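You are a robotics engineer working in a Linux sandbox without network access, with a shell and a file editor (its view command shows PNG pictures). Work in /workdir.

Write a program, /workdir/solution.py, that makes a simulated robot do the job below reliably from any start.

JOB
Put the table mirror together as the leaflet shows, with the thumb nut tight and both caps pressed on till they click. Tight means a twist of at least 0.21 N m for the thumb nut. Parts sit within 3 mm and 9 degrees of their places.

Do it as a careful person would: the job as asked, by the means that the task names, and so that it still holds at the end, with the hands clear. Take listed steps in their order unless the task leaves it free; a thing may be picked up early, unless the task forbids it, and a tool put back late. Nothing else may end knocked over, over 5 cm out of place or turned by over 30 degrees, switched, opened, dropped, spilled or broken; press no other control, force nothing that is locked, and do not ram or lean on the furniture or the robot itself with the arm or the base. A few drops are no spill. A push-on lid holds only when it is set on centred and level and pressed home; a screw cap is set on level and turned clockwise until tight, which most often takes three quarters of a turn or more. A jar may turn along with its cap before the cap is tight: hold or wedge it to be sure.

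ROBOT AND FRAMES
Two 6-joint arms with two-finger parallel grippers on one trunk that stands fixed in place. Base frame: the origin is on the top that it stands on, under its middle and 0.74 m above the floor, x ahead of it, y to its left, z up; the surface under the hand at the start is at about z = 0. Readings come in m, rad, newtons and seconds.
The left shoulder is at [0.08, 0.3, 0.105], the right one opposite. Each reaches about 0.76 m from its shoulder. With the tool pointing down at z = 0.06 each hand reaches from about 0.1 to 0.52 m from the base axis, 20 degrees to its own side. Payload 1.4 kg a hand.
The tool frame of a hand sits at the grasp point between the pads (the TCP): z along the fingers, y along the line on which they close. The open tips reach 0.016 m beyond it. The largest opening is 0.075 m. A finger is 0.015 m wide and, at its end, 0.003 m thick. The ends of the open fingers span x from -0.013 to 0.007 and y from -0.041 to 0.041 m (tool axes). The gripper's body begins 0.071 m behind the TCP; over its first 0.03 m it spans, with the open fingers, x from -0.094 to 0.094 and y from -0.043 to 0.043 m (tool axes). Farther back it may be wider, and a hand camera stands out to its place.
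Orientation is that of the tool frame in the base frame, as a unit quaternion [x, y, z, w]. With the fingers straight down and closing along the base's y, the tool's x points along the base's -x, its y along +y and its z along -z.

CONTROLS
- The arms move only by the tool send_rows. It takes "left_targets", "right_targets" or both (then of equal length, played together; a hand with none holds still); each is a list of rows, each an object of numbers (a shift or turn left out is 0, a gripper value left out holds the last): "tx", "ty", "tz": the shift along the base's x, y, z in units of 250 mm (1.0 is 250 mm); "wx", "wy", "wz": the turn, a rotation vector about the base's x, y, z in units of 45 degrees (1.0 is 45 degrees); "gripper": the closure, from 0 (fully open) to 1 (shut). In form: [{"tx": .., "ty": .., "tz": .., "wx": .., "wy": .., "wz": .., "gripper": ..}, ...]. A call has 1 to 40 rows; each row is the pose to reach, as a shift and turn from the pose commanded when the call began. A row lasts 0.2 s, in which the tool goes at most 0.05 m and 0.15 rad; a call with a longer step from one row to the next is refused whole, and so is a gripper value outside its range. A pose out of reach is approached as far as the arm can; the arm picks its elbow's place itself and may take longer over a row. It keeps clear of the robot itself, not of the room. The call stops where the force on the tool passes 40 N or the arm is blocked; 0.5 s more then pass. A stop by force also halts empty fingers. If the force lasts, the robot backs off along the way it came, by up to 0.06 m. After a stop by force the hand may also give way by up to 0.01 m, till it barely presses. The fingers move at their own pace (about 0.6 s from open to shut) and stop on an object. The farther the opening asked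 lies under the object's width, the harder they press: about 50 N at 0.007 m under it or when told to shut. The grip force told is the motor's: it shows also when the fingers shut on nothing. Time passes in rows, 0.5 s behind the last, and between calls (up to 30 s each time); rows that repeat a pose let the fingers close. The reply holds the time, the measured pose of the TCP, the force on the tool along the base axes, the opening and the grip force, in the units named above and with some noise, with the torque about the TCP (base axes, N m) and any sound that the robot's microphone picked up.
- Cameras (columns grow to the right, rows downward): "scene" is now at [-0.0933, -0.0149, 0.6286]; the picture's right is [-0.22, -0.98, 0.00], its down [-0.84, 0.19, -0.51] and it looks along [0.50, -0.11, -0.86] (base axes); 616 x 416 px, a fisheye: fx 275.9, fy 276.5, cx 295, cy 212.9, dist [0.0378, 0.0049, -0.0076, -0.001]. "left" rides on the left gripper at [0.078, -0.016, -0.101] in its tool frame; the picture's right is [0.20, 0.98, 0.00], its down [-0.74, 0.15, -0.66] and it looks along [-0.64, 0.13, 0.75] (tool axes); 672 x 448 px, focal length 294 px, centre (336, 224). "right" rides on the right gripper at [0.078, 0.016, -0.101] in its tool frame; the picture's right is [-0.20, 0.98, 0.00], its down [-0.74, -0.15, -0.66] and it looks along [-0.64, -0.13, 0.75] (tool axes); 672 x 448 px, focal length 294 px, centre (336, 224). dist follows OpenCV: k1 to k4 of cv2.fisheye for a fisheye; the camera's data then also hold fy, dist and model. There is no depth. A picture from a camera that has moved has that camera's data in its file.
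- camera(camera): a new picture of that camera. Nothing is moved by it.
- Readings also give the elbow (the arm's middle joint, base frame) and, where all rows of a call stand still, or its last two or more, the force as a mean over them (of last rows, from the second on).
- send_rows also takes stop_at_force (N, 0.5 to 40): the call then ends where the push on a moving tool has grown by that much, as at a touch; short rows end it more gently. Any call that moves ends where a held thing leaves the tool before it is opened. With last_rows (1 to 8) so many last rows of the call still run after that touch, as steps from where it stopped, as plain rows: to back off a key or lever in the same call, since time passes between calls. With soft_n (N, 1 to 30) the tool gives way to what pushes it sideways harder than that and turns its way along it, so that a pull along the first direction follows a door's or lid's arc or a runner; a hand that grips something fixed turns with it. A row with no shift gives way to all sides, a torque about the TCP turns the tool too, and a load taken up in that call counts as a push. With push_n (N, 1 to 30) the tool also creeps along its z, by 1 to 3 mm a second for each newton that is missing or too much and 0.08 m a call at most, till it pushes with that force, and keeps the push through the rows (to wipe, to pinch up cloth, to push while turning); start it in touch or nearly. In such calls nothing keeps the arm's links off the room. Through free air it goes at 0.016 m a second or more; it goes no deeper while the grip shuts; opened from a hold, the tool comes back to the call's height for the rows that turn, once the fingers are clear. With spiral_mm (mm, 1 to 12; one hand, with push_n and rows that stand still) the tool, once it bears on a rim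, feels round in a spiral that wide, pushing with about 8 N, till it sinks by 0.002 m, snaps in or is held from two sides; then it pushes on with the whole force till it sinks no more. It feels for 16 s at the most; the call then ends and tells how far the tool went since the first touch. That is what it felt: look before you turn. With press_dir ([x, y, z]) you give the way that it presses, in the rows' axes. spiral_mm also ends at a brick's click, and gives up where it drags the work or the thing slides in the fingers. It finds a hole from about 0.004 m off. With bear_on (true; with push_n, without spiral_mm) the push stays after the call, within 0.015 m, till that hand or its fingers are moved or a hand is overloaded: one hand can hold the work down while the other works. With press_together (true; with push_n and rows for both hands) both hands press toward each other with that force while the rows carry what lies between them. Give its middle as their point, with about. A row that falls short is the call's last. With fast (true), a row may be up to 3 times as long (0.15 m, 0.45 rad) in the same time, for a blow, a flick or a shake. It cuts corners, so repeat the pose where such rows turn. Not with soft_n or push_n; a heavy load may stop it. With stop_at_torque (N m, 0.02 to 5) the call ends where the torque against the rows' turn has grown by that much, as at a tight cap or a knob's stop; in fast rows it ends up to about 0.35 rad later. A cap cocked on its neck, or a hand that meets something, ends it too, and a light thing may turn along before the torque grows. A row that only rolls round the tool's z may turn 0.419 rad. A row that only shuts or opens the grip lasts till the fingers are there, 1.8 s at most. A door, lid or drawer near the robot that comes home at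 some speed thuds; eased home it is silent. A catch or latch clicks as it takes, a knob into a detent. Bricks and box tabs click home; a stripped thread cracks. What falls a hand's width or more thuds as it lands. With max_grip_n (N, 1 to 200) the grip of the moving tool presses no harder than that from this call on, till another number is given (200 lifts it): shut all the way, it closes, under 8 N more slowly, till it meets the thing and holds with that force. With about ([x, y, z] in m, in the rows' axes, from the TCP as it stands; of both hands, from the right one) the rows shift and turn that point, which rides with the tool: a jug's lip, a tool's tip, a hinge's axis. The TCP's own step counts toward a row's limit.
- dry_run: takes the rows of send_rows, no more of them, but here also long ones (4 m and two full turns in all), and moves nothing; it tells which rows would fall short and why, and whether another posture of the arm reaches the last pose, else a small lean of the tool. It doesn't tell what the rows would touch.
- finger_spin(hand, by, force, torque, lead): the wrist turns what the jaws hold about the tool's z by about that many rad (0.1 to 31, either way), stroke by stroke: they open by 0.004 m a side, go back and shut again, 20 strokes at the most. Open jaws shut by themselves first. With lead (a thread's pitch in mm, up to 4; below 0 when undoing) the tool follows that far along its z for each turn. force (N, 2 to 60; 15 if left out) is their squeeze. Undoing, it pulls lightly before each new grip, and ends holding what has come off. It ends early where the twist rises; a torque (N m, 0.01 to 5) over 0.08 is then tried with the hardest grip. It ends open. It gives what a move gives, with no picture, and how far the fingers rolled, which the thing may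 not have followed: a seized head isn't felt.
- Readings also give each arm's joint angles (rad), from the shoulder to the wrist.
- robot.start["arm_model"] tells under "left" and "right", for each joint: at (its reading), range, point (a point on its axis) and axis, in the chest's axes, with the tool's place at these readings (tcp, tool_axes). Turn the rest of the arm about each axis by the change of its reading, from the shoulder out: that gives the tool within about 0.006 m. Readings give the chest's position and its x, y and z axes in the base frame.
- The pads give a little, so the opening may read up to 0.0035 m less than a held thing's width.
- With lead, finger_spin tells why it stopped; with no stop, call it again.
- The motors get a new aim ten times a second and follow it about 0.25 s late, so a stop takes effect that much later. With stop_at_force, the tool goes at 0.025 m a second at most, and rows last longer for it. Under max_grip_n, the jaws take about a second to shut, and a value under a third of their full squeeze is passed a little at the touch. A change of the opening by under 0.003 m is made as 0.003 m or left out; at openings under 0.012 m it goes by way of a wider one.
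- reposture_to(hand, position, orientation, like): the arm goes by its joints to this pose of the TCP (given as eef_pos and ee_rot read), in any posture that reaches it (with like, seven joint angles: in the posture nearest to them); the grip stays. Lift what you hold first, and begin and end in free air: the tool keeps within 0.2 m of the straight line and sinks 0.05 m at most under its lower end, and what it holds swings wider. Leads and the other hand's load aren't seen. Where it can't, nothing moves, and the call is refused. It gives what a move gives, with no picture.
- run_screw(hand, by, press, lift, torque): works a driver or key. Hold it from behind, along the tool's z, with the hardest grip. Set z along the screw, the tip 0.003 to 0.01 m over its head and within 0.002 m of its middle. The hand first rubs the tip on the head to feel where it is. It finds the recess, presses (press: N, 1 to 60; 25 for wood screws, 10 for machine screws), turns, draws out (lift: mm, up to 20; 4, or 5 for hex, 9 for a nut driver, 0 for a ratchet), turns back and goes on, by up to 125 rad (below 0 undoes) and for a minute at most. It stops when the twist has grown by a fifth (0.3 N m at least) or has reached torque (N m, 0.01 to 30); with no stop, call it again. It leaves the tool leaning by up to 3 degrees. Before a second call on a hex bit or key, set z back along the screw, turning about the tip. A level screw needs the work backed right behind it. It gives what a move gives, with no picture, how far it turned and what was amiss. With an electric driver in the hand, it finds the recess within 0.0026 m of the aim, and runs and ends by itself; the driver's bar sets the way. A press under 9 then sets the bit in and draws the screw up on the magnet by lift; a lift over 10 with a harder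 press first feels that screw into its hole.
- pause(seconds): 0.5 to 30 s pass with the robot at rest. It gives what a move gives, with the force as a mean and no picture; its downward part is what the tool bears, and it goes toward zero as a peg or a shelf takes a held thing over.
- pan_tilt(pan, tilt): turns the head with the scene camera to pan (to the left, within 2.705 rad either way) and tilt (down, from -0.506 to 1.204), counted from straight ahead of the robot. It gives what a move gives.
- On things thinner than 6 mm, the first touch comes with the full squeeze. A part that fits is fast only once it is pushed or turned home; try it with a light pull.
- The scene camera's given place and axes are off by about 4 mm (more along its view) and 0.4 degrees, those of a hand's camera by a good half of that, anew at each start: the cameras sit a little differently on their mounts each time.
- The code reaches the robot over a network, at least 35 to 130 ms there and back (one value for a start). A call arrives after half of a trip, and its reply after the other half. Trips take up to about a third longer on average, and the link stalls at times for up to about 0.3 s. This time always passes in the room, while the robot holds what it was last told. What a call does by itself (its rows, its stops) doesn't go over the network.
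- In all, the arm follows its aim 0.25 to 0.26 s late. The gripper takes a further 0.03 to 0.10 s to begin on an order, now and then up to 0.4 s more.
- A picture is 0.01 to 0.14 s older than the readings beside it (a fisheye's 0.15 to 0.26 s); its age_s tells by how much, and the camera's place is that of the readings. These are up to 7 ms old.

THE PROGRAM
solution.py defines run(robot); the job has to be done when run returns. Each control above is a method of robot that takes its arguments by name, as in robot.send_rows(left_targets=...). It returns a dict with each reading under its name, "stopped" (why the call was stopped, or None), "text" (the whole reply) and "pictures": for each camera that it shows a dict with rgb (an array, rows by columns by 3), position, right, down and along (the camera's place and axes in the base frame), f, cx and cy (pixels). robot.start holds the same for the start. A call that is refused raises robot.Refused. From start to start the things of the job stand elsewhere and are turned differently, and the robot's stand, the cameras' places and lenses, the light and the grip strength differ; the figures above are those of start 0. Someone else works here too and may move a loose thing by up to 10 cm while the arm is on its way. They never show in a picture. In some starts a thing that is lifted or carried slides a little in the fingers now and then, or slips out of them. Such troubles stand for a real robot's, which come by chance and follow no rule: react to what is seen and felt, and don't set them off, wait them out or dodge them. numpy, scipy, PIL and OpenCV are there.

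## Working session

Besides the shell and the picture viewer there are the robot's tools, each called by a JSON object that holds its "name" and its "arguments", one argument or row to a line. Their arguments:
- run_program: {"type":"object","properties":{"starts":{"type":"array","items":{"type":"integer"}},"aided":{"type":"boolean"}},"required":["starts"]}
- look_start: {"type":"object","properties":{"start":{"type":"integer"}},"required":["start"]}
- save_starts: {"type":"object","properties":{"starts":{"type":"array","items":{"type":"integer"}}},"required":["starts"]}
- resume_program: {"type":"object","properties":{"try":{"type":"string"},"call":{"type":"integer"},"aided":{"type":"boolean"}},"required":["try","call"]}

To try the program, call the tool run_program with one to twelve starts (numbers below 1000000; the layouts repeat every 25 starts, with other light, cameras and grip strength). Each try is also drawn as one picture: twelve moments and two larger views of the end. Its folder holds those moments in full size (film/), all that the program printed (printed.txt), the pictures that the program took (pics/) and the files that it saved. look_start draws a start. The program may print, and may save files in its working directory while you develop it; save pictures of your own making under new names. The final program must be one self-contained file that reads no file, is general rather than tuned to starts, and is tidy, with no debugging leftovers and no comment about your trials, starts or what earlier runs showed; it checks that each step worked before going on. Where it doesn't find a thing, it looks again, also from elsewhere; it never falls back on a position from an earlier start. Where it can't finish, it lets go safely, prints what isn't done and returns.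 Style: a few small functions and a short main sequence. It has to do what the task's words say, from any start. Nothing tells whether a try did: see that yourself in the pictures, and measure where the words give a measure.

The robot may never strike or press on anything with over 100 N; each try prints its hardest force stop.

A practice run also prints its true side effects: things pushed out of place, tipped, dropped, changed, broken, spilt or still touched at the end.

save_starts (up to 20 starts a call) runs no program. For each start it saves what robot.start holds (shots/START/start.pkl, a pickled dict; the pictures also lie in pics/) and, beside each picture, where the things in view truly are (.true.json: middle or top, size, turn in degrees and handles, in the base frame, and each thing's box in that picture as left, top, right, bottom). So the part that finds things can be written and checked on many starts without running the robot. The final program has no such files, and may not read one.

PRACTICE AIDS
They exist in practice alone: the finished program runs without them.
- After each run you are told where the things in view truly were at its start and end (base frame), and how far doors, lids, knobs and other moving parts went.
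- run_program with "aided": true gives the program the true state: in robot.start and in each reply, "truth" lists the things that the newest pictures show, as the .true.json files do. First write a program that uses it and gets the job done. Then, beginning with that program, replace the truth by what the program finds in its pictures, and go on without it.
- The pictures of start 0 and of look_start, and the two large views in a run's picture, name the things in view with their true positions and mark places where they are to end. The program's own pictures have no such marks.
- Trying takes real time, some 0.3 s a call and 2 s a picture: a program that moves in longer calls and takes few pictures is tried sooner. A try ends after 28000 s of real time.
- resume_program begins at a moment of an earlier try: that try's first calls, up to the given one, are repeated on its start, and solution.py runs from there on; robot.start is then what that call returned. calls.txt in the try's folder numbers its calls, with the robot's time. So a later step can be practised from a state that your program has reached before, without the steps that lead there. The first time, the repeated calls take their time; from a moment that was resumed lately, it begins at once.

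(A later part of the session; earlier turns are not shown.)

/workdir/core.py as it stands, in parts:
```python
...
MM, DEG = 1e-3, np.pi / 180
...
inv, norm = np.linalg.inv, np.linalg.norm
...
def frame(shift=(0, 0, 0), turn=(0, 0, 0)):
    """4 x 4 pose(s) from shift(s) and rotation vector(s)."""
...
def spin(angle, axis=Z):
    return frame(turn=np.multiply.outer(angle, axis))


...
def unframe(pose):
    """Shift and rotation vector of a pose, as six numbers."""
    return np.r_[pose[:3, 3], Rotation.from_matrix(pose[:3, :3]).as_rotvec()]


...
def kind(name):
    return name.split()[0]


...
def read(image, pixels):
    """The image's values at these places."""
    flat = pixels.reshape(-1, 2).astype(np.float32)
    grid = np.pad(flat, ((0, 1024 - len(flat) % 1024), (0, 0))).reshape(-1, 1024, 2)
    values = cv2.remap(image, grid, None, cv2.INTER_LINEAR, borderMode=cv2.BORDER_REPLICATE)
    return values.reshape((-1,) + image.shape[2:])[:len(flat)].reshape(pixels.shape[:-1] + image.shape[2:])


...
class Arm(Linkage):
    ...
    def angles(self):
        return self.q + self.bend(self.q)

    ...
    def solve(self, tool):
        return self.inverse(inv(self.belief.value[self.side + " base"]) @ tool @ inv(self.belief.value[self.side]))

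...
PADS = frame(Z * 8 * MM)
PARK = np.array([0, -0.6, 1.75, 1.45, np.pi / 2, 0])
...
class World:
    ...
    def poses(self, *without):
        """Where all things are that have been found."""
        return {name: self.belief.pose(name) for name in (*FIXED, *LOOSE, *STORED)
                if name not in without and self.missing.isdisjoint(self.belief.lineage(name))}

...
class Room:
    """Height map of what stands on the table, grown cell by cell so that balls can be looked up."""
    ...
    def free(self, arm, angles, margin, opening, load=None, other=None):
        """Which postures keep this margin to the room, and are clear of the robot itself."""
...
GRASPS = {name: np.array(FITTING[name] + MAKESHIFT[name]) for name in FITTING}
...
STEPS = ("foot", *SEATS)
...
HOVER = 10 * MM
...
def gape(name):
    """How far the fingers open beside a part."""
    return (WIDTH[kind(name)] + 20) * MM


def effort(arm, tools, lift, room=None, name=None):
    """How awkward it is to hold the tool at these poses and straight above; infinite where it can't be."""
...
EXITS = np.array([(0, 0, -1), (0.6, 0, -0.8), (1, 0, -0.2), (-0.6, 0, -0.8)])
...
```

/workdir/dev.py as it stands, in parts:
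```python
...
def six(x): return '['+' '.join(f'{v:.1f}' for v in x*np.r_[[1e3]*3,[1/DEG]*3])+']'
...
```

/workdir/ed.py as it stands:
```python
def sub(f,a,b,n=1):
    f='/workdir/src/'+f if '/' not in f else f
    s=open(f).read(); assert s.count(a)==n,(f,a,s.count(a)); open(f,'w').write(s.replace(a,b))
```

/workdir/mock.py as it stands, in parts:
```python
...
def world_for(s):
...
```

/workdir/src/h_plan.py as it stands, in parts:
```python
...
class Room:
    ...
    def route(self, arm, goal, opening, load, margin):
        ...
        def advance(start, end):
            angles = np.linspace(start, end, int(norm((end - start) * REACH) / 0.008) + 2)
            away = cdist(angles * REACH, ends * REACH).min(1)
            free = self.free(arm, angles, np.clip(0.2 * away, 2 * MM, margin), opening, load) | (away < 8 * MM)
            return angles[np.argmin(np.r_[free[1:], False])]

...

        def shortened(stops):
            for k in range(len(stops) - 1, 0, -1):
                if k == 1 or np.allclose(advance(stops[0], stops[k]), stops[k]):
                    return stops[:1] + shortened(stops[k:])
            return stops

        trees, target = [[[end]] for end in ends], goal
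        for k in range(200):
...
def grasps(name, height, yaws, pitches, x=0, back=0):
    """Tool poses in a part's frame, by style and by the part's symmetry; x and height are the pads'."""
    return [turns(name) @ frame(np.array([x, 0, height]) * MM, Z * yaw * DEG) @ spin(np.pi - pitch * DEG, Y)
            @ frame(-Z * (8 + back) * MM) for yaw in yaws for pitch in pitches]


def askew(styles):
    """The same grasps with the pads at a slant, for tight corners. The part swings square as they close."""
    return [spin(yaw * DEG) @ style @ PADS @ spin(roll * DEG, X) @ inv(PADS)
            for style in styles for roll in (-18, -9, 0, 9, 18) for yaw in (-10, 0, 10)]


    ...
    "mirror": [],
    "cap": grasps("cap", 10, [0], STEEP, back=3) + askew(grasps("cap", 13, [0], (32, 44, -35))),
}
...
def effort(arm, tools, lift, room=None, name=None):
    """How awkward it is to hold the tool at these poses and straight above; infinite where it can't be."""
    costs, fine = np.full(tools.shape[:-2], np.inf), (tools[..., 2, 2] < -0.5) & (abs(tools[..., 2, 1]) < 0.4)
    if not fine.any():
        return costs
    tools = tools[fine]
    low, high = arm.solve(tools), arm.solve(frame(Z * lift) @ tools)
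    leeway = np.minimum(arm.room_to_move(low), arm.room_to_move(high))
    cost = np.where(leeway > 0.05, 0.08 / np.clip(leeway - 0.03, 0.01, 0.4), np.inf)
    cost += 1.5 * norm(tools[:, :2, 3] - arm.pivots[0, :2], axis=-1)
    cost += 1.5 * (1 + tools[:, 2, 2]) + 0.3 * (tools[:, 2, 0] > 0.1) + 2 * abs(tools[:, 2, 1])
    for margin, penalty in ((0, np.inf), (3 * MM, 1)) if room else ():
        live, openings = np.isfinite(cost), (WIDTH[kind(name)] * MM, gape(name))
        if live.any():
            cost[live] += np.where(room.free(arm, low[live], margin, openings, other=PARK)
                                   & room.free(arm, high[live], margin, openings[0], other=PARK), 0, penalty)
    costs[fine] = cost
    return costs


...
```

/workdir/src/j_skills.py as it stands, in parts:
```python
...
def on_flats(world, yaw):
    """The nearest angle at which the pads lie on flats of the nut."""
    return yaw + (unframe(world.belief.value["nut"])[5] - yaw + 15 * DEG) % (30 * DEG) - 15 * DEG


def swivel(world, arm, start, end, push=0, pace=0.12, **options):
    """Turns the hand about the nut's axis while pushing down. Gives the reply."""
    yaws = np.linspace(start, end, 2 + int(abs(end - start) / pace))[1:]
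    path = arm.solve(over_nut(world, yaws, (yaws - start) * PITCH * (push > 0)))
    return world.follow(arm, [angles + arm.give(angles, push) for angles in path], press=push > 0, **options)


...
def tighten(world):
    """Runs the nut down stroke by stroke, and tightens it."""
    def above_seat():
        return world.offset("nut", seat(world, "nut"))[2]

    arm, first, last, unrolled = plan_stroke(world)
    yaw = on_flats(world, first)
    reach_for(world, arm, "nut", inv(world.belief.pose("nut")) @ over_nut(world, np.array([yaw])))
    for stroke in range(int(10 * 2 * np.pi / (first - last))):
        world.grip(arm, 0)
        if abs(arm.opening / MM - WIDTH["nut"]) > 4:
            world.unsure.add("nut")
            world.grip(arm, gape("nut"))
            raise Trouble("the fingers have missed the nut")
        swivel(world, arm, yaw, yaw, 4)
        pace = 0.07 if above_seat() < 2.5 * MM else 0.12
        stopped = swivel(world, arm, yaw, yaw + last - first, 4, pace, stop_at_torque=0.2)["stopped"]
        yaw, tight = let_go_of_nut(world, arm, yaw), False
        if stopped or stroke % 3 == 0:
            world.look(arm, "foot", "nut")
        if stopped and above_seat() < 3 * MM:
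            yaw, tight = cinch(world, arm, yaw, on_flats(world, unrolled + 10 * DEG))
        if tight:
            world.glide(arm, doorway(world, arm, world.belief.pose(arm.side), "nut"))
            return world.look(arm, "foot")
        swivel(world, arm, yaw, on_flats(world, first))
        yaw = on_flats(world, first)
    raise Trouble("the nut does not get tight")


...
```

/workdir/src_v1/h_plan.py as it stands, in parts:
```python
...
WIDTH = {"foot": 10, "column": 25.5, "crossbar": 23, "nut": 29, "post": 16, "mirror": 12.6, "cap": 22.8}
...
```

```bash
cd /workdir && cat dev.py mock.py build.py t_tight.py
```

```text
import pickle,time,threading,os,sys,gzip
np.set_printoptions(precision=2,suppress=True,linewidth=170)
def truth_objs(truth):
    out={}; posts=[]; cnt={}
    for t in truth:
        n=t['name'].split()[-1]; c=np.array(t['centre'],float); R=Z*t['yaw']*DEG
        if n!='mirror': c[2]=0.008 if n=='post' else 0
        else: c[2]=0.080; out['rack']=frame([c[0],c[1],0],R)
        if n=='post': posts.append(c); Rp=R
        if n in('post','cap'): cnt[n]=cnt.get(n,0)+1; n=f'{n} {cnt[n]}'
        out[n]=frame(c,R)
    if len(posts)==2: out['holder']=frame([*np.mean(posts,0)[:2],0],Rp)
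    return out
def overlay(view,names=None,sc=2,extra={}):
    im=cv2.resize(view.rgb.astype(np.uint8),None,fx=sc,fy=sc,interpolation=cv2.INTER_CUBIC)
    for n,T in {**view.things,**extra}.items():
        if n.split()[0] in('palm','finger','stand') or (names and n not in names): continue
        P,N,rim=view.outline(n,T)
        for u,r in zip(view.project(carry(T,P)),rim):
            x,y=((u+0.5)*sc-0.5).round().astype(int); cv2.rectangle(im,(x,y),(x+(sc>2),y+(sc>2)),(0,255,0) if r else (255,0,255),-1)
    return im
def from_truth(w,things,noise=None):
    for n,T in truth_objs(things).items():
        if n in STORED: continue
        sy=shape_of(n).symmetry; w.put(n,T,spread([3,3,0.1],[0.1,0.1,{12:10,4:30}.get(sy,3)])); w.missing.discard(n); w.places.append(T[:3,3])
T00=time.time(); W=[]; WALL=collections.Counter(); SAVE=[False]
def watchdog(sec):
    def bye(): print('WATCHDOG',flush=True); os._exit(1)
    t=threading.Timer(sec,bye); t.daemon=True; t.start()
def six(x): return '['+' '.join(f'{v:.1f}' for v in x*np.r_[[1e3]*3,[1/DEG]*3])+']'
def say(*a): print(f'[{Proxy.n}]',*[six(x) if isinstance(x,np.ndarray) and x.shape==(6,) else x for x in a],flush=True)
def log(*a):
    if W: flush(W[0])
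    say(*a)
class Proxy:
    n=0; pics=0; truth=None
    def __init__(s,robot): s.r=robot; s.start=robot.start; s.Refused=robot.Refused
    def __getattr__(s,k):
        f=getattr(s.r,k)
        def g(**kw):
            t0=time.time(); Proxy.n+=1
            try: o=f(**kw)
            except s.Refused as e: log('REFUSED',str(e)[:300]); raise
            WALL[k]+=time.time()-t0; WALL['n '+k]+=1
            if k=='camera': Proxy.truth=o.get('truth'); Proxy.pics+=1
            else: s.last=o
            t=o.get('text','')
            if k not in('camera','dry_run'):
                extra=[l for l in t.split('\n') if l and not re.match(r'(t|left_.*|right_.*|chest.*|head.*|truth.*):',l) and 'joints allow' not in l]
                if o.get('stopped') or extra: log(k,'STOP' if o.get('stopped') else '',' | '.join(extra)[:400])
            return o
        return g
def state(w):
    b=w.belief
    return dict(n=Proxy.n,b=(b.value,b.parent,b.rows,b.cov),w={k:v for k,v in w.__dict__.items() if k not in('robot','belief','arms','last_view','extra')},arms={s:{k:v for k,v in a.__dict__.items() if k!='belief'} for s,a in w.arms.items()})
def checkpoint(w,label,**extra):
    if SAVE[0]: pickle.dump({**state(w),**extra},gzip.open(f'ck_{Proxy.n:03d}.pkl','wb',1)); log('CHECKPOINT',label,f'{time.time()-T00:.0f}s')
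def rebuild(d,robot=None):
    w=World.__new__(World); w.__dict__.update(d['w']); w.robot=robot; b=w.belief=Belief(); b.value,b.parent,b.rows,b.cov=d['b']; w.arms={}
    for s,v in d['arms'].items(): a=Arm.__new__(Arm); a.__dict__.update(v); a.belief=b; w.arms[s]=b.arms[s]=a
    w.extra=d; return w
def restore(robot,path):
    d=pickle.load(gzip.open(path)); w=rebuild(d,robot); Proxy.n=d['n']
    if robot:
        q=[a.q for a in w.arms.values()]
        if 'left_eef_pos' in robot.start: w.take(robot.start)
        log('restored',[((a.q-x)*1e3).round().tolist() for a,x in zip(w.arms.values(),q)])
    return w
def wrap(owner,name):
    def deco(f):
        old=owner[name] if isinstance(owner,dict) else getattr(owner,name)
        g=lambda *a,**k:f(old,*a,**k)
        owner.__setitem__(name,g) if isinstance(owner,dict) else setattr(owner,name,g)
    return deco
G=globals(); FITS=[]
def short(n): return n[:3]+(n[-1] if ' ' in n else '')
@wrap(View,'fit')
def _(f,*a):
    r=f(*a); FITS.append(r); return r
@wrap(World,'measure')
def _(f,w,view,name):
    FITS.clear(); r=f(w,view,name); fit=max(filter(None,FITS),key=lambda x:x.share,default=None)
    if r is not None: view.notes=getattr(view,'notes',[])+[f"{'' if r else '!'}{short(name)} {fit.share*99:.0f}/{fit.count}"+('' if r or name not in view.things else f' p{view.presence(name):.1f}')]
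    return r
def truth_error(w,name,truth):
    if name not in w.poses() or name in FIXED: return ''
    P=w.belief.pose(name); pts=shape_of(name).points; c=carry(P,(pts.min(0)+pts.max(0))[None]/2)[0]
    ts=[t for t in truth if t['name'].split()[-1]==kind(name)]
    if not ts: return ''
    t=min(ts,key=lambda t:norm(t['centre']-c)); e=(c-t['centre'])*1e3; arc=360/shape_of(name).symmetry
    dy=(np.degrees(np.arctan2(P[1,0],P[0,0]))-t['yaw']+arc/2)%arc-arc/2
    return f"{short(name)}({e[0]:.0f},{e[1]:.0f},{e[2]:.0f} y{dy:.0f} t{np.degrees(np.arccos(min(P[2,2],1))):.0f}/{t['tilt']})"
def flush(w):
    v=w.__dict__.pop('last_view',None)
    if v is not None:
        e=' '.join(filter(None,[truth_error(w,n,v.truth) for n in getattr(v,'needed',[])])) if v.truth else ''
        print(f'[{v.n}] look',v.camera[0],' '.join(getattr(v,'notes',[])),'|',e,flush=True)
@wrap(World,'view')
def _(f,w,*a):
    flush(w); v=w.last_view=f(w,*a); v.n=Proxy.n; v.truth=Proxy.truth; W[:]=[w]
    if SAVE[0]:
        with open('looks.pkl','ab') as o: pickle.dump({**state(w),'camera':a[0],'pic':Proxy.pics,'truth':Proxy.truth},o)
    return v
@wrap(World,'look')
def _(f,w,arm,*needed):
    try: return f(w,arm,*needed)
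    finally:
        if hasattr(w,'last_view'): w.last_view.needed=list(dict.fromkeys(needed)); flush(w)
@wrap(G,'best_guess')
def _(f,w,view,name,decoys):
    s,T=f(w,view,name,decoys)
    if s>0.4: say('guess',view.camera[0],name,round(s,2),'' if T is None else f'{T[:2,3]} up{T[2,2]:.0f}')
    return s,T
@wrap(G,'search')
def _(f,w):
    checkpoint(w,next((s for s in STEPS if s not in w.done),'')); return f(w)
@wrap(G,'steer')
def _(f,w,arm,mover,goal,*a):
    n=Proxy.n; f(w,arm,mover,goal,*a); log('steered',mover,w.offset(mover,goal()),Proxy.n-n,'calls')
@wrap(G,'lower')
def _(f,w,arm,goal,way,lag):
    f(w,arm,goal,way,lag); log('lowered',arm.held,w.offset(arm.held,goal))
@wrap(G,'choice')
def _(f,w,costs):
    arm,k=f(w,costs); log('choice',arm.side,k,f'{costs[SIDES.index(arm.side),k]:.1f}'); return arm,k
@wrap(G,'reach_for')
def _(f,w,arm,name,holds):
    w.hold=h=f(w,arm,name,holds); log('at',name,f'pitch {np.degrees(np.arcsin(-h[2,0])):.0f} roll {np.degrees(np.arcsin(h[2,1])):.0f} up {h[2,2]:.1f}'); return h
@wrap(G,'pick')
def _(f,w,name,costs):
    arm=f(w,name,costs); log('in hand',name,unframe(w.belief.value[name]@w.hold),f'w{arm.opening*1e3:.1f}'); return arm
@wrap(G,'release')
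def _(f,w,arm,parent,pose):
    name=arm.held; f(w,arm,parent,pose); log('released',name,parent,w.offset(name,pose))
@wrap(G,'choose_site')
def _(f,w):
    s=f(w); log('site',unframe(s)); return s
@wrap(G,'halfway')
def _(f,w,*a):
    s=f(w,*a); log('halfway',unframe(s[0]),unframe(s[1])); return s
@wrap(G,'let_go_of_nut')
def _(f,w,arm,start):
    y=f(w,arm,start); log('stroke',f'{(y-start)/DEG:.0f}',f"z{w.offset('nut',seat(w,'nut'))[2]*1e3:.1f}",'M',*MOM); MOM.clear(); return y
MOM=[]
@wrap(G,'swivel')
def _(f,w,arm,start,end,*a,**k):
    r=f(w,arm,start,end,*a,**k)
    if end<start: MOM.append(r[arm.side+'_moment'][2])
    return r
@wrap(Trouble,'__init__')
def _(f,s,*a):
    import traceback; f(s,*a); log('TROUBLE',*a,'@','>'.join(x.name for x in traceback.extract_stack() if x.name not in('_','<lambda>','<module>'))[-90:])
@wrap(G,'run')
def _(f,robot):
    watchdog(1500); SAVE[0]=True; f(Proxy(robot)); log('end',f'{time.time()-T00:.0f}s cpu {time.process_time():.0f}',{k:round(v) for k,v in WALL.items()})
"""kinematic dry run of the whole job on the known layouts"""
import sys,json,time,core
src=open('core.py').read()+open('dev.py').read(); exec(src)
from scipy.spatial import cKDTree
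L=json.load(open('layouts.json')); VERB='v' in sys.argv[2:]
class Refused(Exception): pass
def clearance(w,arm,path,opening):
    poses=w.poses(arm.held); worst=(9,'')
    for n,T in poses.items():
        if n not in TREES: TREES[n]=cKDTree(shape_of(n).points)
        m,r=arm.balls(path); B=inv(T)
        d=(TREES[n].query(carry(B,m[:,4:].reshape(-1,3)))[0].reshape(len(path),-1)-r[4:]).min()
        worst=min(worst,(d,n))
    return worst
TREES={}
def follow(w,arm,path,opening=None,press=False,**o):
    path=np.array(path); Proxy.n+=1
    if arm.room_to_move(path).min()<0: NOTES.append('limit')
    c=clearance(w,arm,path,opening)
    if c[0]<0.001: NOTES.append(f'near {c[1]} {c[0]*1e3:.0f}')
    q=path[-1]-arm.bend(path[-1])
    for _ in range(2): q=path[-1]-arm.bend(q)
    arm.q=q
    if opening is not None: arm.opening=opening
    if press and arm.opening==0: w.clicked=True
    stop='stop_at_torque' in o and w.offset('nut',seat(w,'nut'))[2]<1e-3
    return {'stopped':stop,arm.side+'_moment':[0,0,0.5*press]}
def grip(w,arm,opening):
    if opening==0:
        n=min(w.poses(*FIXED),key=lambda n:norm(carry(w.belief.pose(n),shape_of(n).points)-(w.belief.pose(arm.side)@PADS)[:3,3],axis=1).min()+0.02*(n in w.done or n not in STEPS[:len(w.done)+1]))
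        opening=WIDTH[kind(n)]*MM
    arm.opening=opening
World.follow=follow; World.grip=grip; World.look=lambda *a:None
World.command=lambda w,*a,**k:NOTES.append('spiral')
search=lambda w:None
_say=say
def say(*a):
    if VERB: _say(*a)
    if a[0] in('TROUBLE','halfway'): NOTES.append(a[0] if a[0]=='halfway' else a[1])
    if a[0]=='at': NOTES.append(short(a[1])+a[2].split()[1]+('r'+a[2].split()[3] if a[2].split()[3] not in('0','-0') else ''))
    if a[0]=='site': NOTES.append(str((a[1][:2]*1e3).round()))
def world_for(s):
    st=pickle.load(open(f'shots/{s}/start.pkl','rb'))
    class R: start=st
    R.Refused=Refused
    th=list(L[str(s)]); names=[t['name'] for t in th]
    if 'leaflet' not in names: th.append(dict(name='leaflet',centre=[0.61,-0.1,0],yaw=-90))
    if 'thumb nut' not in names: th.append(dict(name='nut',centre=[0.45,-0.35,0],yaw=0))
    if names.count('post cap')<2: th.append(dict(name='cap',centre=[0.514,-0.254,0] if s==9 else [0.48,-0.2,0],yaw=0))
    w=World(R); from_truth(w,th)
    for arm in w.arms.values(): follow(w,arm,[PARK])
    return w
NOTES=[]
if __name__=='__main__':
  for s in eval(sys.argv[1]):
    w=world_for(s); NOTES.clear(); t=time.time(); Proxy.n=0
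    if not VERB: G['print']=lambda *a,**k:None
    assemble(w)
    try: w.park()
    except Trouble: pass
    G.pop('print',None); print(s,f'{time.time()-t:.0f}s',len(w.done),Proxy.n,'|'.join(NOTES),flush=True)
import sys,glob
src=''.join(open(f).read() for f in sorted(glob.glob('/workdir/src/[a-z]_*.py')))
open('/workdir/core.py','w').write(src.rstrip()+'\n')
if len(sys.argv)>1:
    extra='' if sys.argv[1]=='final' else '\n\n'+''.join(open('/workdir/'+f).read()+'\n' for f in sys.argv[1:])
    open('/workdir/solution.py','w').write(src.rstrip()+'\n'+extra)
import sys; sys.argv=sys.argv[:1]
__name__='m'; exec(open('mock.py').read())
for s,name in ((12,'nut'),(14,'cap 2')):
    w=world_for(s); poses=w.poses(*STEPS[:STEPS.index(name)]); room=Room(w,{n:p for n,p in poses.items() if n!=name}); arm=w.arms['right']
    T=(poses[name]@GRASPS[kind(name)]).reshape(-1,4,4); c=effort(arm,T,HOVER); out=[]
    for k in np.flatnonzero(np.isfinite(c)):
        q=arm.solve(T[k][None]); q2=arm.solve(frame(Z*HOVER)@T[k][None]); m=max([-1]+[x for x in range(12) if room.free(arm,np.r_[q,q2],x*MM,(WIDTH[kind(name)]*MM,gape(name)),other=PARK).all()])
        h=inv(poses[name])@T[k]
        if m>=0: out.append((m,round(c[k],1),f'pitch {np.degrees(np.arcsin(-h[2,0])):.0f} roll {np.degrees(np.arcsin(h[2,1])):.0f} swing {norm(unframe(squaring(name,h))[3:])/DEG:.0f} lee {arm.room_to_move(q)[0]:.2f}'))
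    print(s,sorted(out)[::-1][:8])
```

```bash
cd /workdir && python - <<'E'
from ed import sub
sub('h_plan.py','''def askew(styles):
    """The same grasps with the pads at a slant, for tight corners. The part swings square as they close."""
    return [spin(yaw * DEG) @ style @ PADS @ spin(roll * DEG, X) @ inv(PADS)
            for style in styles for roll in (-18, -9, 0, 9, 18) for yaw in (-10, 0, 10)]
''','''def askew(styles, yaws=(-10, 0, 10)):
    """The same grasps with the pads at a slant, for tight corners. The part swings square as they close."""
    return [spin(yaw * DEG) @ style @ PADS @ spin(roll * DEG, X) @ inv(PADS)
            for style in styles for roll in (-18, -9, 0, 9, 18) for yaw in yaws]
''')
sub('h_plan.py','askew(grasps("cap", 13, [0], (32, 44, -35)))','askew(grasps("cap", 13, [0], (32, 45, -35)), range(-24, 25, 8))')
sub('j_skills.py','''    yaw = on_flats(world, first)
    reach_for''','''    yaw = on_flats(world, first - 10 * DEG)
    reach_for''')
sub('j_skills.py','swivel(world, arm, yaw, yaw + last - first, 4, pace','swivel(world, arm, yaw, last, 4, pace')
sub('j_skills.py','''        swivel(world, arm, yaw, on_flats(world, first))
        yaw = on_flats(world, first)
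''','''        end, yaw = yaw, on_flats(world, first - 10 * DEG)
        swivel(world, arm, end, yaw)
''')
E
python build.py && timeout 300 python t_tight.py; timeout 200 python mock.py "[14]" v | tail -40
```

```text
12 [(2, np.float64(2.2), 'pitch -40 roll 0 swing 0 lee 0.19'), (0, np.float64(1.6), 'pitch 43 roll 0 swing 10 lee 0.33')]
14 [(2, np.float64(2.3), 'pitch 45 roll 13 swing 16 lee 0.27'), (2, np.float64(2.2), 'pitch 45 roll 13 swing 13 lee 0.39')]
[152] steered right [-0.4 -0.0 -0.9 0.0 0.0 -0.0] 0 calls
[152] at cap 1 pitch 22 roll 0 up -0.9
[153] in hand cap 1 [0.3 0.0 0.8 -0.0 -0.0 0.0] w22.8
[155] steered cap 1 [0.0 -0.0 0.0 0.0 0.0 -0.0] 1 calls
[159] lowered cap 1 [0.0 -0.0 -3.0 -0.0 -0.0 -0.0]
[160] released cap 1 post 1 [-0.0 0.0 0.0 0.0 0.0 -0.0]
[160] choice right 12 0.7
[162] steered right [0.0 -0.0 -0.0 0.0 -0.0 0.0] 1 calls
done: cap 1
[165] choice right 55 12.2
[166] TROUBLE no free way for the right arm @ assemble>fit_part>fetch>pick>reach_for>approach>travel
setback: no free way for the right arm
[166] choice right 55 12.2
[167] TROUBLE no free way for the right arm @ assemble>fit_part>fetch>pick>reach_for>approach>travel
setback: no free way for the right arm
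[167] choice right 55 12.2
[168] TROUBLE no free way for the right arm @ assemble>fit_part>fetch>pick>reach_for>approach>travel
setback: no free way for the right arm
[168] choice right 55 12.2
[169] TROUBLE no free way for the right arm @ assemble>fit_part>fetch>pick>reach_for>approach>travel
setback: no free way for the right arm
[169] choice right 54 12.3
[171] steered right [-0.7 0.2 -0.7 0.0 0.0 -0.0] 0 calls
[171] at cap 2 pitch 45 roll 13 up -0.7
[172] in hand cap 2 [0.5 -0.1 0.5 -0.5 -0.0 16.5] w22.8
[172] halfway [240.0 -280.0 0.0 0.0 0.0 60.0] [240.0 -280.0 0.0 0.0 0.0 60.0]
[174] steered cap 2 [0.0 0.0 -0.0 0.0 -0.0 -0.0] 1 calls
[178] lowered cap 2 [0.0 0.0 -3.0 0.0 -0.0 -0.0]
[179] released cap 2 None [-0.0 0.0 0.0 0.0 0.0 -0.0]
[179] choice right 1 2.8
[181] steered right [-0.4 -0.0 -0.9 0.0 0.0 -0.0] 0 calls
[181] at cap 2 pitch 22 roll 0 up -0.9
[182] in hand cap 2 [0.3 0.0 0.8 0.0 -0.0 -0.0] w22.8
[184] steered cap 2 [-0.0 0.0 0.0 -0.0 -0.0 -0.0] 1 calls
[188] lowered cap 2 [-0.0 0.0 -3.0 -0.0 0.0 -0.0]
[189] released cap 2 post 2 [0.0 0.0 0.0 0.0 0.0 -0.0]
[189] choice right 12 0.6
[191] steered right [0.0 -0.0 -0.0 -0.0 -0.0 0.0] 1 calls
done: cap 2
14 49s 9 195 [ 260. -160.]|foo0|col15|cro12|nut0|nut0|pos115|pos215|mir45|cap122|no free way for the right arm|no free way for the right arm|no free way for the right arm|no free way for the right arm|cap245r13|halfway|cap222
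```

```bash
cd /workdir && cat > t_x.py <<'E'
import sys; sys.argv=sys.argv[:1]
__name__='m'; exec(open('mock.py').read())
for s,name in ((12,'nut'),(14,'cap 2')):
    w=world_for(s); poses=w.poses(*STEPS[:STEPS.index(name)])
    for n,p in poses.items(): print(s,n,six(unframe(p)))
    room=Room(w,{n:p for n,p in poses.items() if n!=name}); arm=w.arms['right']
    T=(poses[name]@GRASPS[kind(name)]).reshape(-1,4,4); c=effort(arm,T,HOVER,room,name)
    room2=Room(w,poses)
    for k in np.flatnonzero(np.isfinite(c)):
        tool=T[k]; print(k,c[k],tool[:3,3],tool[:3,2])
        for e in np.r_[EXITS,[-tool[2,:3]]]:
            res=[]
            for depth in (0.01,0.02,0.03,0.04,0.055,0.07,0.085,0.1):
                door=tool@frame(e*depth)
                res.append(max([-1]+[x for x in range(0,16) if room2.free(arm,arm.solve(door[None]),x*MM,[gape(name)],other=PARK).all()]))
            print('  ',e,res)
E
timeout 300 python t_x.py; ls shots/14/pics shots/12/pics
```

```text
12 leaflet [577.0 97.0 0.0 0.0 0.0 -45.0]
12 rack [591.0 -243.0 0.0 0.0 0.0 -45.0]
12 holder [266.0 82.0 0.0 0.0 0.0 -45.0]
12 cap 1 [457.0 -163.0 0.0 0.0 0.0 144.0]
12 cap 2 [313.0 -84.0 0.0 0.0 0.0 10.0]
12 nut [630.0 -192.0 0.0 -0.0 -0.0 -99.0]
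12 post 1 [289.3 58.7 8.0 0.0 0.0 -45.0]
12 post 2 [242.7 105.3 8.0 0.0 0.0 -45.0]
12 mirror [591.0 -243.0 80.0 0.0 0.0 -45.0]
445 2.587427727325643 [ 0.63 -0.19  0.02] [ 0.49 -0.47 -0.73]
   [ 0.  0. -1.] [-1, 0, 2, 2, 6, 12, 12, 15]
   [ 0.6  0.  -0.8] [0, 0, 0, 0, 2, 7, 12, 15]
   [ 1.   0.  -0.2] [0, -1, -1, -1, -1, -1, -1, -1]
   [-0.6  0.  -0.8] [1, 0, 2, 2, -1, -1, -1, -1]
   [ 0.68 -0.    0.73] [-1, -1, -1, -1, -1, -1, -1, -1]
799 3.199967233445993 [ 0.63 -0.19  0.02] [ 0.38 -0.52 -0.77]
   [ 0.  0. -1.] [5, 6, 9, 12, -1, -1, -1, -1]
   [ 0.6  0.  -0.8] [6, 10, -1, -1, -1, -1, -1, -1]
   [ 1.   0.  -0.2] [7, 7, -1, -1, -1, -1, -1, -1]
   [-0.6  0.  -0.8] [2, 2, 2, -1, -1, -1, -1, -1]
   [-0.64 -0.    0.77] [-1, -1, -1, -1, -1, -1, -1, -1]
14 leaflet [573.0 101.0 0.0 0.0 0.0 -47.0]
14 rack [626.0 -279.0 0.0 0.0 0.0 -45.0]
14 holder [301.5 46.5 0.0 0.0 0.0 -45.0]
14 cap 2 [719.0 -267.0 0.0 0.0 0.0 65.0]
219 3.323430102815488 [ 0.71 -0.26  0.02] [ 0.67 -0.3  -0.67]
   [ 0.  0. -1.] [5, 5, 5, 2, 6, 12, 15, 15]
   [ 0.6  0.  -0.8] [3, 4, 6, 2, 0, -1, -1, -1]
   [ 1.   0.  -0.2] [-1, -1, -1, -1, -1, -1, -1, -1]
   [-0.6  0.  -0.8] [7, 7, 5, 6, 11, 15, 15, 15]
   [ 0.71 -0.22  0.67] [-1, -1, -1, -1, -1, -1, -1, -1]
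223 3.1550715303428465 [ 0.71 -0.27  0.02] [ 0.71 -0.21 -0.67]
   [ 0.  0. -1.] [-1, -1, -1, -1, -1, 5, 15, 15]
   [ 0.6  0.  -0.8] [-1, -1, -1, -1, -1, -1, -1, -1]
   [ 1.   0.  -0.2] [-1, -1, -1, -1, -1, -1, -1, -1]
   [-0.6  0.  -0.8] [2, 0, -1, -1, -1, -1, 4, 15]
   [ 0.71 -0.22  0.67] [-1, -1, -1, -1, -1, -1, -1, -1]
shots/12/pics:
000_left.json
000_left.png
000_left.true.json
000_right.json
000_right.png
000_right.true.json
000_scene.json
000_scene.png
000_scene.true.json

shots/14/pics:
000_left.json
000_left.png
000_left.true.json
000_right.json
000_right.png
000_right.true.json
000_scene.json
000_scene.png
000_scene.true.json
```

```bash
cd /workdir && python - <<'E'
from ed import sub
sub('h_plan.py','''    low, high = arm.solve(tools), arm.solve(frame(Z * lift) @ tools)
''','''    low, high, back = (arm.solve(poses) for poses in (tools, frame(Z * lift) @ tools, tools @ frame(-Z * 0.02)))
''')
sub('h_plan.py','''    for margin, penalty in ((0, np.inf), (3 * MM, 1)) if room else ():
        live, openings = np.isfinite(cost), (WIDTH[kind(name)] * MM, gape(name))
        if live.any():
            cost[live] += np.where(room.free(arm, low[live], margin, openings, other=PARK)
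                                   & room.free(arm, high[live], margin, openings[0], other=PARK), 0, penalty)
''','''    for angles, margin, penalty in ((low, 0, np.inf), (high, 0, np.inf), (low, 3 * MM, 1), (back, MM, 1)):
        live = np.isfinite(cost)
        if room and live.any():
            free = room.free(arm, angles[live], margin, (WIDTH[kind(name)] * MM, gape(name)), other=PARK)
            cost[live] += np.where(free, 0, penalty)
''')
E
python build.py && (timeout 560 python mock.py "range(0,25,2)" > /tmp/m0.txt 2>&1 & timeout 560 python mock.py "range(1,25,2)" > /tmp/m1.txt 2>&1; wait; cat /tmp/m0.txt /tmp/m1.txt | sort -n)
```

```text
0 21s 9 185 [120. -80.]|foo0|col15|cro12|nut0|nut0|pos125|pos215|mir35|cap130|cap222
1 23s 9 173 [ 294. -170.]|col15|cro0|nut0|nut0|pos115|pos225|mir25|cap115|cap230
2 18s 9 187 [160.   0.]|foo0|col15|cro-15|nut0|nut0|pos115|pos215|mir40|cap130|cap230
3 17s 9 183 [200. -80.]|foo0|col15|cro12|nut0|nut0|pos115|pos215|mir25|cap130|cap222
4 21s 9 186 [140.  20.]|foo0|col15|cro-15|nut0|nut0|pos115|pos215|mir25|cap130|cap230
5 22s 9 183 [120.  60.]|foo0|col15|cro12|nut0|nut0|pos115|pos215|mir25|cap122|cap238
6 25s 9 185 [140. -20.]|foo0|col15|cro12|nut0|nut0|pos125|pos215|mir40|cap130|cap230
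7 23s 9 185 [140. -40.]|foo0|col15|cro12|nut0|nut0|pos125|pos215|mir25|cap130|cap222
8 26s 9 183 [220. -80.]|foo0|col15|cro12|nut0|nut0|pos125|pos215|mir25|cap130|cap222
9 29s 9 185 [160. -60.]|foo0|col15|cro12|nut0|nut0|pos125|pos215|mir25|cap130|cap222
10 27s 9 185 [200. -60.]|foo0|col15|cro-15|nut0|nut0|pos125|pos215|mir25|cap130|cap222
```

```bash
cd /workdir && tail -n 20 /tmp/m0.txt /tmp/m1.txt
```

```text
==> /tmp/m0.txt <==
0 21s 9 185 [120. -80.]|foo0|col15|cro12|nut0|nut0|pos125|pos215|mir35|cap130|cap222
2 18s 9 187 [160.   0.]|foo0|col15|cro-15|nut0|nut0|pos115|pos215|mir40|cap130|cap230
4 21s 9 186 [140.  20.]|foo0|col15|cro-15|nut0|nut0|pos115|pos215|mir25|cap130|cap230
6 25s 9 185 [140. -20.]|foo0|col15|cro12|nut0|nut0|pos125|pos215|mir40|cap130|cap230
8 26s 9 183 [220. -80.]|foo0|col15|cro12|nut0|nut0|pos125|pos215|mir25|cap130|cap222
10 27s 9 185 [200. -60.]|foo0|col15|cro-15|nut0|nut0|pos125|pos215|mir25|cap130|cap222

==> /tmp/m1.txt <==
1 23s 9 173 [ 294. -170.]|col15|cro0|nut0|nut0|pos115|pos225|mir25|cap115|cap230
3 17s 9 183 [200. -80.]|foo0|col15|cro12|nut0|nut0|pos115|pos215|mir25|cap130|cap222
5 22s 9 183 [120.  60.]|foo0|col15|cro12|nut0|nut0|pos115|pos215|mir25|cap122|cap238
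7 23s 9 185 [140. -40.]|foo0|col15|cro12|nut0|nut0|pos125|pos215|mir25|cap130|cap222
9 29s 9 185 [160. -60.]|foo0|col15|cro12|nut0|nut0|pos125|pos215|mir25|cap130|cap222
```

```bash
cd /workdir && (timeout -s INT 70 python mock.py "[11]" v > /tmp/m0.txt 2>&1 & timeout -s INT 70 python mock.py "[12]" v > /tmp/m1.txt 2>&1; wait; tail -n 30 /tmp/m0.txt /tmp/m1.txt | cut -c1-200); free -m; ps aux --sort=-%cpu | head -5
```

```text
==> /tmp/m0.txt <==
done: post 2
[139] choice right 2 2.0
[142] steered right [-0.4 0.0 -0.9 -0.0 0.0 0.0] 0 calls
[142] at mirror pitch 25 roll 0 up -0.9
[143] in hand mirror [0.2 -0.0 0.4 0.0 -0.0 -0.0] w12.6
[145] steered mirror [0.0 -0.0 0.0 -0.0 -0.0 0.0] 1 calls
[150] lowered mirror [0.0 -0.0 -3.0 -0.0 -0.0 0.0]
[151] released mirror crossbar [0.0 0.0 0.0 0.0 0.0 0.0]
done: mirror
[151] choice left 2 3.0
[154] steered left [-0.5 -0.0 -0.9 0.0 0.0 -0.0] 0 calls
[154] at cap 1 pitch 30 roll 0 up -0.9
[155] in hand cap 1 [0.4 0.0 0.7 -0.0 -0.0 0.0] w22.8
[157] steered cap 1 [0.0 0.0 0.0 -0.0 0.0 -0.0] 1 calls
[161] lowered cap 1 [0.0 0.0 -3.0 0.0 0.0 -0.0]
[162] released cap 1 post 1 [0.0 0.0 0.0 0.0 0.0 0.0]
[162] choice left 18 0.7
[164] steered left [-0.0 -0.0 -0.0 -0.0 -0.0 0.0] 1 calls
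done: cap 1
[167] choice right 1 2.6
[170] steered right [-0.4 -0.0 -0.9 0.0 0.0 -0.0] 0 calls
[170] at cap 2 pitch 22 roll 0 up -0.9
[171] in hand cap 2 [0.2 0.0 0.7 -0.0 -0.0 0.0] w22.8
[173] steered cap 2 [-0.0 0.0 0.0 0.0 0.0 0.0] 1 calls
[177] lowered cap 2 [-0.0 0.0 -3.0 0.0 0.0 0.0]
[178] released cap 2 post 2 [0.0 0.0 0.0 0.0 0.0 0.0]
[178] choice right 12 0.6
[180] steered right [0.0 0.0 -0.0 -0.0 0.0 0.0] 1 calls
done: cap 2
11 24s 9 184 [120.  60.]|foo0|col15|cro0|nut0|nut0|pos115|pos215|mir25|cap130|cap222

==> /tmp/m1.txt <==
done: post 2
[154] choice right 8 2.5
[157] steered right [-0.6 -0.0 -0.8 0.0 0.0 -0.0] 0 calls
[157] at mirror pitch 40 roll 0 up -0.8
[158] in hand mirror [0.5 -0.0 0.5 -0.0 -0.0 0.0] w12.6
[160] steered mirror [-0.0 -0.0 0.0 -0.0 -0.0 -0.0] 1 calls
[165] lowered mirror [-0.0 -0.0 -3.0 -0.0 0.0 -0.0]
[166] released mirror crossbar [-0.0 0.0 0.0 0.0 0.0 0.0]
done: mirror
[166] choice right 1 2.9
[168] steered right [-0.4 0.0 -0.9 -0.0 0.0 0.0] 0 calls
[168] at cap 1 pitch 22 roll 0 up -0.9
[169] in hand cap 1 [0.3 -0.0 0.8 -0.0 -0.0 0.0] w22.8
[171] steered cap 1 [-0.0 0.0 0.0 0.0 0.0 -0.0] 1 calls
[175] lowered cap 1 [-0.0 0.0 -3.0 0.0 0.0 -0.0]
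[176] released cap 1 post 1 [0.0 0.0 0.0 0.0 0.0 -0.0]
[176] choice right 34 0.6
[178] steered right [0.0 0.0 -0.0 -0.0 0.0 0.0] 1 calls
done: cap 1
[181] choice right 2 3.1
[183] steered right [-0.5 -0.0 -0.9 0.0 0.0 -0.0] 0 calls
[183] at cap 2 pitch 30 roll 0 up -0.9
[184] in hand cap 2 [0.4 0.0 0.7 -0.0 -0.0 0.0] w22.8
[186] steered cap 2 [-0.0 -0.0 0.0 0.0 -0.0 -0.0] 1 calls
[190] lowered cap 2 [-0.0 -0.0 -3.0 0.0 -0.0 -0.0]
[191] released cap 2 post 2 [-0.0 0.0 0.0 0.0 0.0 -0.0]
[191] choice right 34 0.9
[193] steered right [-0.0 0.0 -0.0 0.0 -0.0 -0.0] 1 calls
done: cap 2
12 27s 9 197 [120.  80.]|foo0|col15|cro12|nut-40|halfway|nut0|nut0|pos115|pos215|mir40|cap122|cap230
               total        used        free      shared  buff/cache   available
Mem:            3984         340        3590          13         273        3644
Swap:              0           0           0
USER       PID %CPU %MEM    VSZ   RSS TTY      STAT START   TIME COMMAND
root        51  0.8  0.0      0     0 ?        S    04:26   6:16 [kswapd0]
root         1  0.2  0.3  66268 13868 ?        S<Ll 04:26   1:55 /process_api --firecracker-init --addr 0.0.0.0:2024 --max-ws-buffer-size 32768 --block-local-connections --log-vsock-port 5002 --control-vsock-port 5001 --listen-vsock-port 2024 --tcp-readiness-only --auth-required
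root      6069  0.1  0.0      0     0 ?        I    16:44   0:00 [kdamond.0]
```

```bash
cd /workdir && python - <<'E'
from ed import sub
sub('h_plan.py','''        def shortened(stops):
            for k in range(len(stops) - 1, 0, -1):
                if k == 1 or np.allclose(advance(stops[0], stops[k]), stops[k]):
                    return stops[:1] + shortened(stops[k:])
            return stops
''','''        def shortened(stops):
            kept = [0]
            while kept[-1] < len(stops) - 1:
                kept.append(next((k for k in range(len(stops) - 1, kept[-1] + 1, -1)
                                  if np.allclose(advance(stops[kept[-1]], stops[k]), stops[k])), kept[-1] + 1))
            return [stops[k] for k in kept]
''')
E
python build.py; sed -i "s/print(s,f'{time.time()-t:.0f}s',/print(s,f'{time.time()-t:.0f}s',__import__('resource').getrusage(0).ru_maxrss>>10,'MB',/" mock.py
(timeout 400 python mock.py "range(12,25,2)" > /tmp/m0.txt 2>&1 & timeout 400 python mock.py "range(11,25,2)" > /tmp/m1.txt 2>&1; wait; cat /tmp/m0.txt /tmp/m1.txt | sort -n)
```

```text
11 28s 338 MB 9 184 [120.  60.]|foo0|col15|cro0|nut0|nut0|pos115|pos215|mir25|cap130|cap222
12 31s 338 MB 9 197 [120.  80.]|foo0|col15|cro12|nut-40|halfway|nut0|nut0|pos115|pos215|mir40|cap122|cap230
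13 25s 341 MB 9 183 [120. -60.]|foo0|col15|cro12|nut0|nut0|pos115|pos215|mir40|cap130|cap222
14 37s 364 MB 9 191 [ 260. -160.]|foo0|col15|cro12|nut0|nut0|pos115|pos215|mir45|cap122|cap245r13|halfway|cap230
15 29s 344 MB 9 183 [120. -60.]|foo0|col15|cro12|nut0|nut0|pos115|pos215|mir35|cap130|cap222
16 35s 364 MB 9 187 [140. -80.]|foo0|col15|cro-30|nut0|nut0|pos115|pos215|mir35|cap130|cap230
17 27s 346 MB 9 187 [120. -80.]|foo0|col15|cro12|nut20|nut0|pos125|pos215|mir40|cap122|cap222
18 28s 364 MB 9 184 [120. -60.]|foo20|col15|cro0|nut0|nut0|pos125|pos215|mir45|cap130|cap222
19 26s 349 MB 9 185 [140. -40.]|foo0|col15|cro12|nut20|nut0|pos125|pos215|mir40|cap130|cap222
20 27s 364 MB 9 182 [120.  60.]|foo0|col15|cro12|nut0|nut0|pos115|pos215|mir25|cap130|cap230
21 26s 351 MB 9 185 [140.  20.]|foo0|col15|cro12|nut0|nut0|pos115|pos215|mir25|cap130|cap222
22 24s 364 MB 9 185 [120. -60.]|foo0|col15|cro12|nut0|nut0|pos115|pos215|mir25|cap130|cap222
23 27s 354 MB 9 185 [140. -40.]|foo0|col15|cro12|nut0|nut0|pos125|pos215|mir25|cap130|cap222
24 25s 364 MB 9 185 [140. -40.]|foo0|col15|cro12|nut0|nut0|pos125|pos215|mir40|cap130|cap222
```

```bash
cd /workdir && python build.py dev.py && df -h /workdir | tail -1
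```

```text
/dev/vda        252G  2.7G   79G   4% /
```

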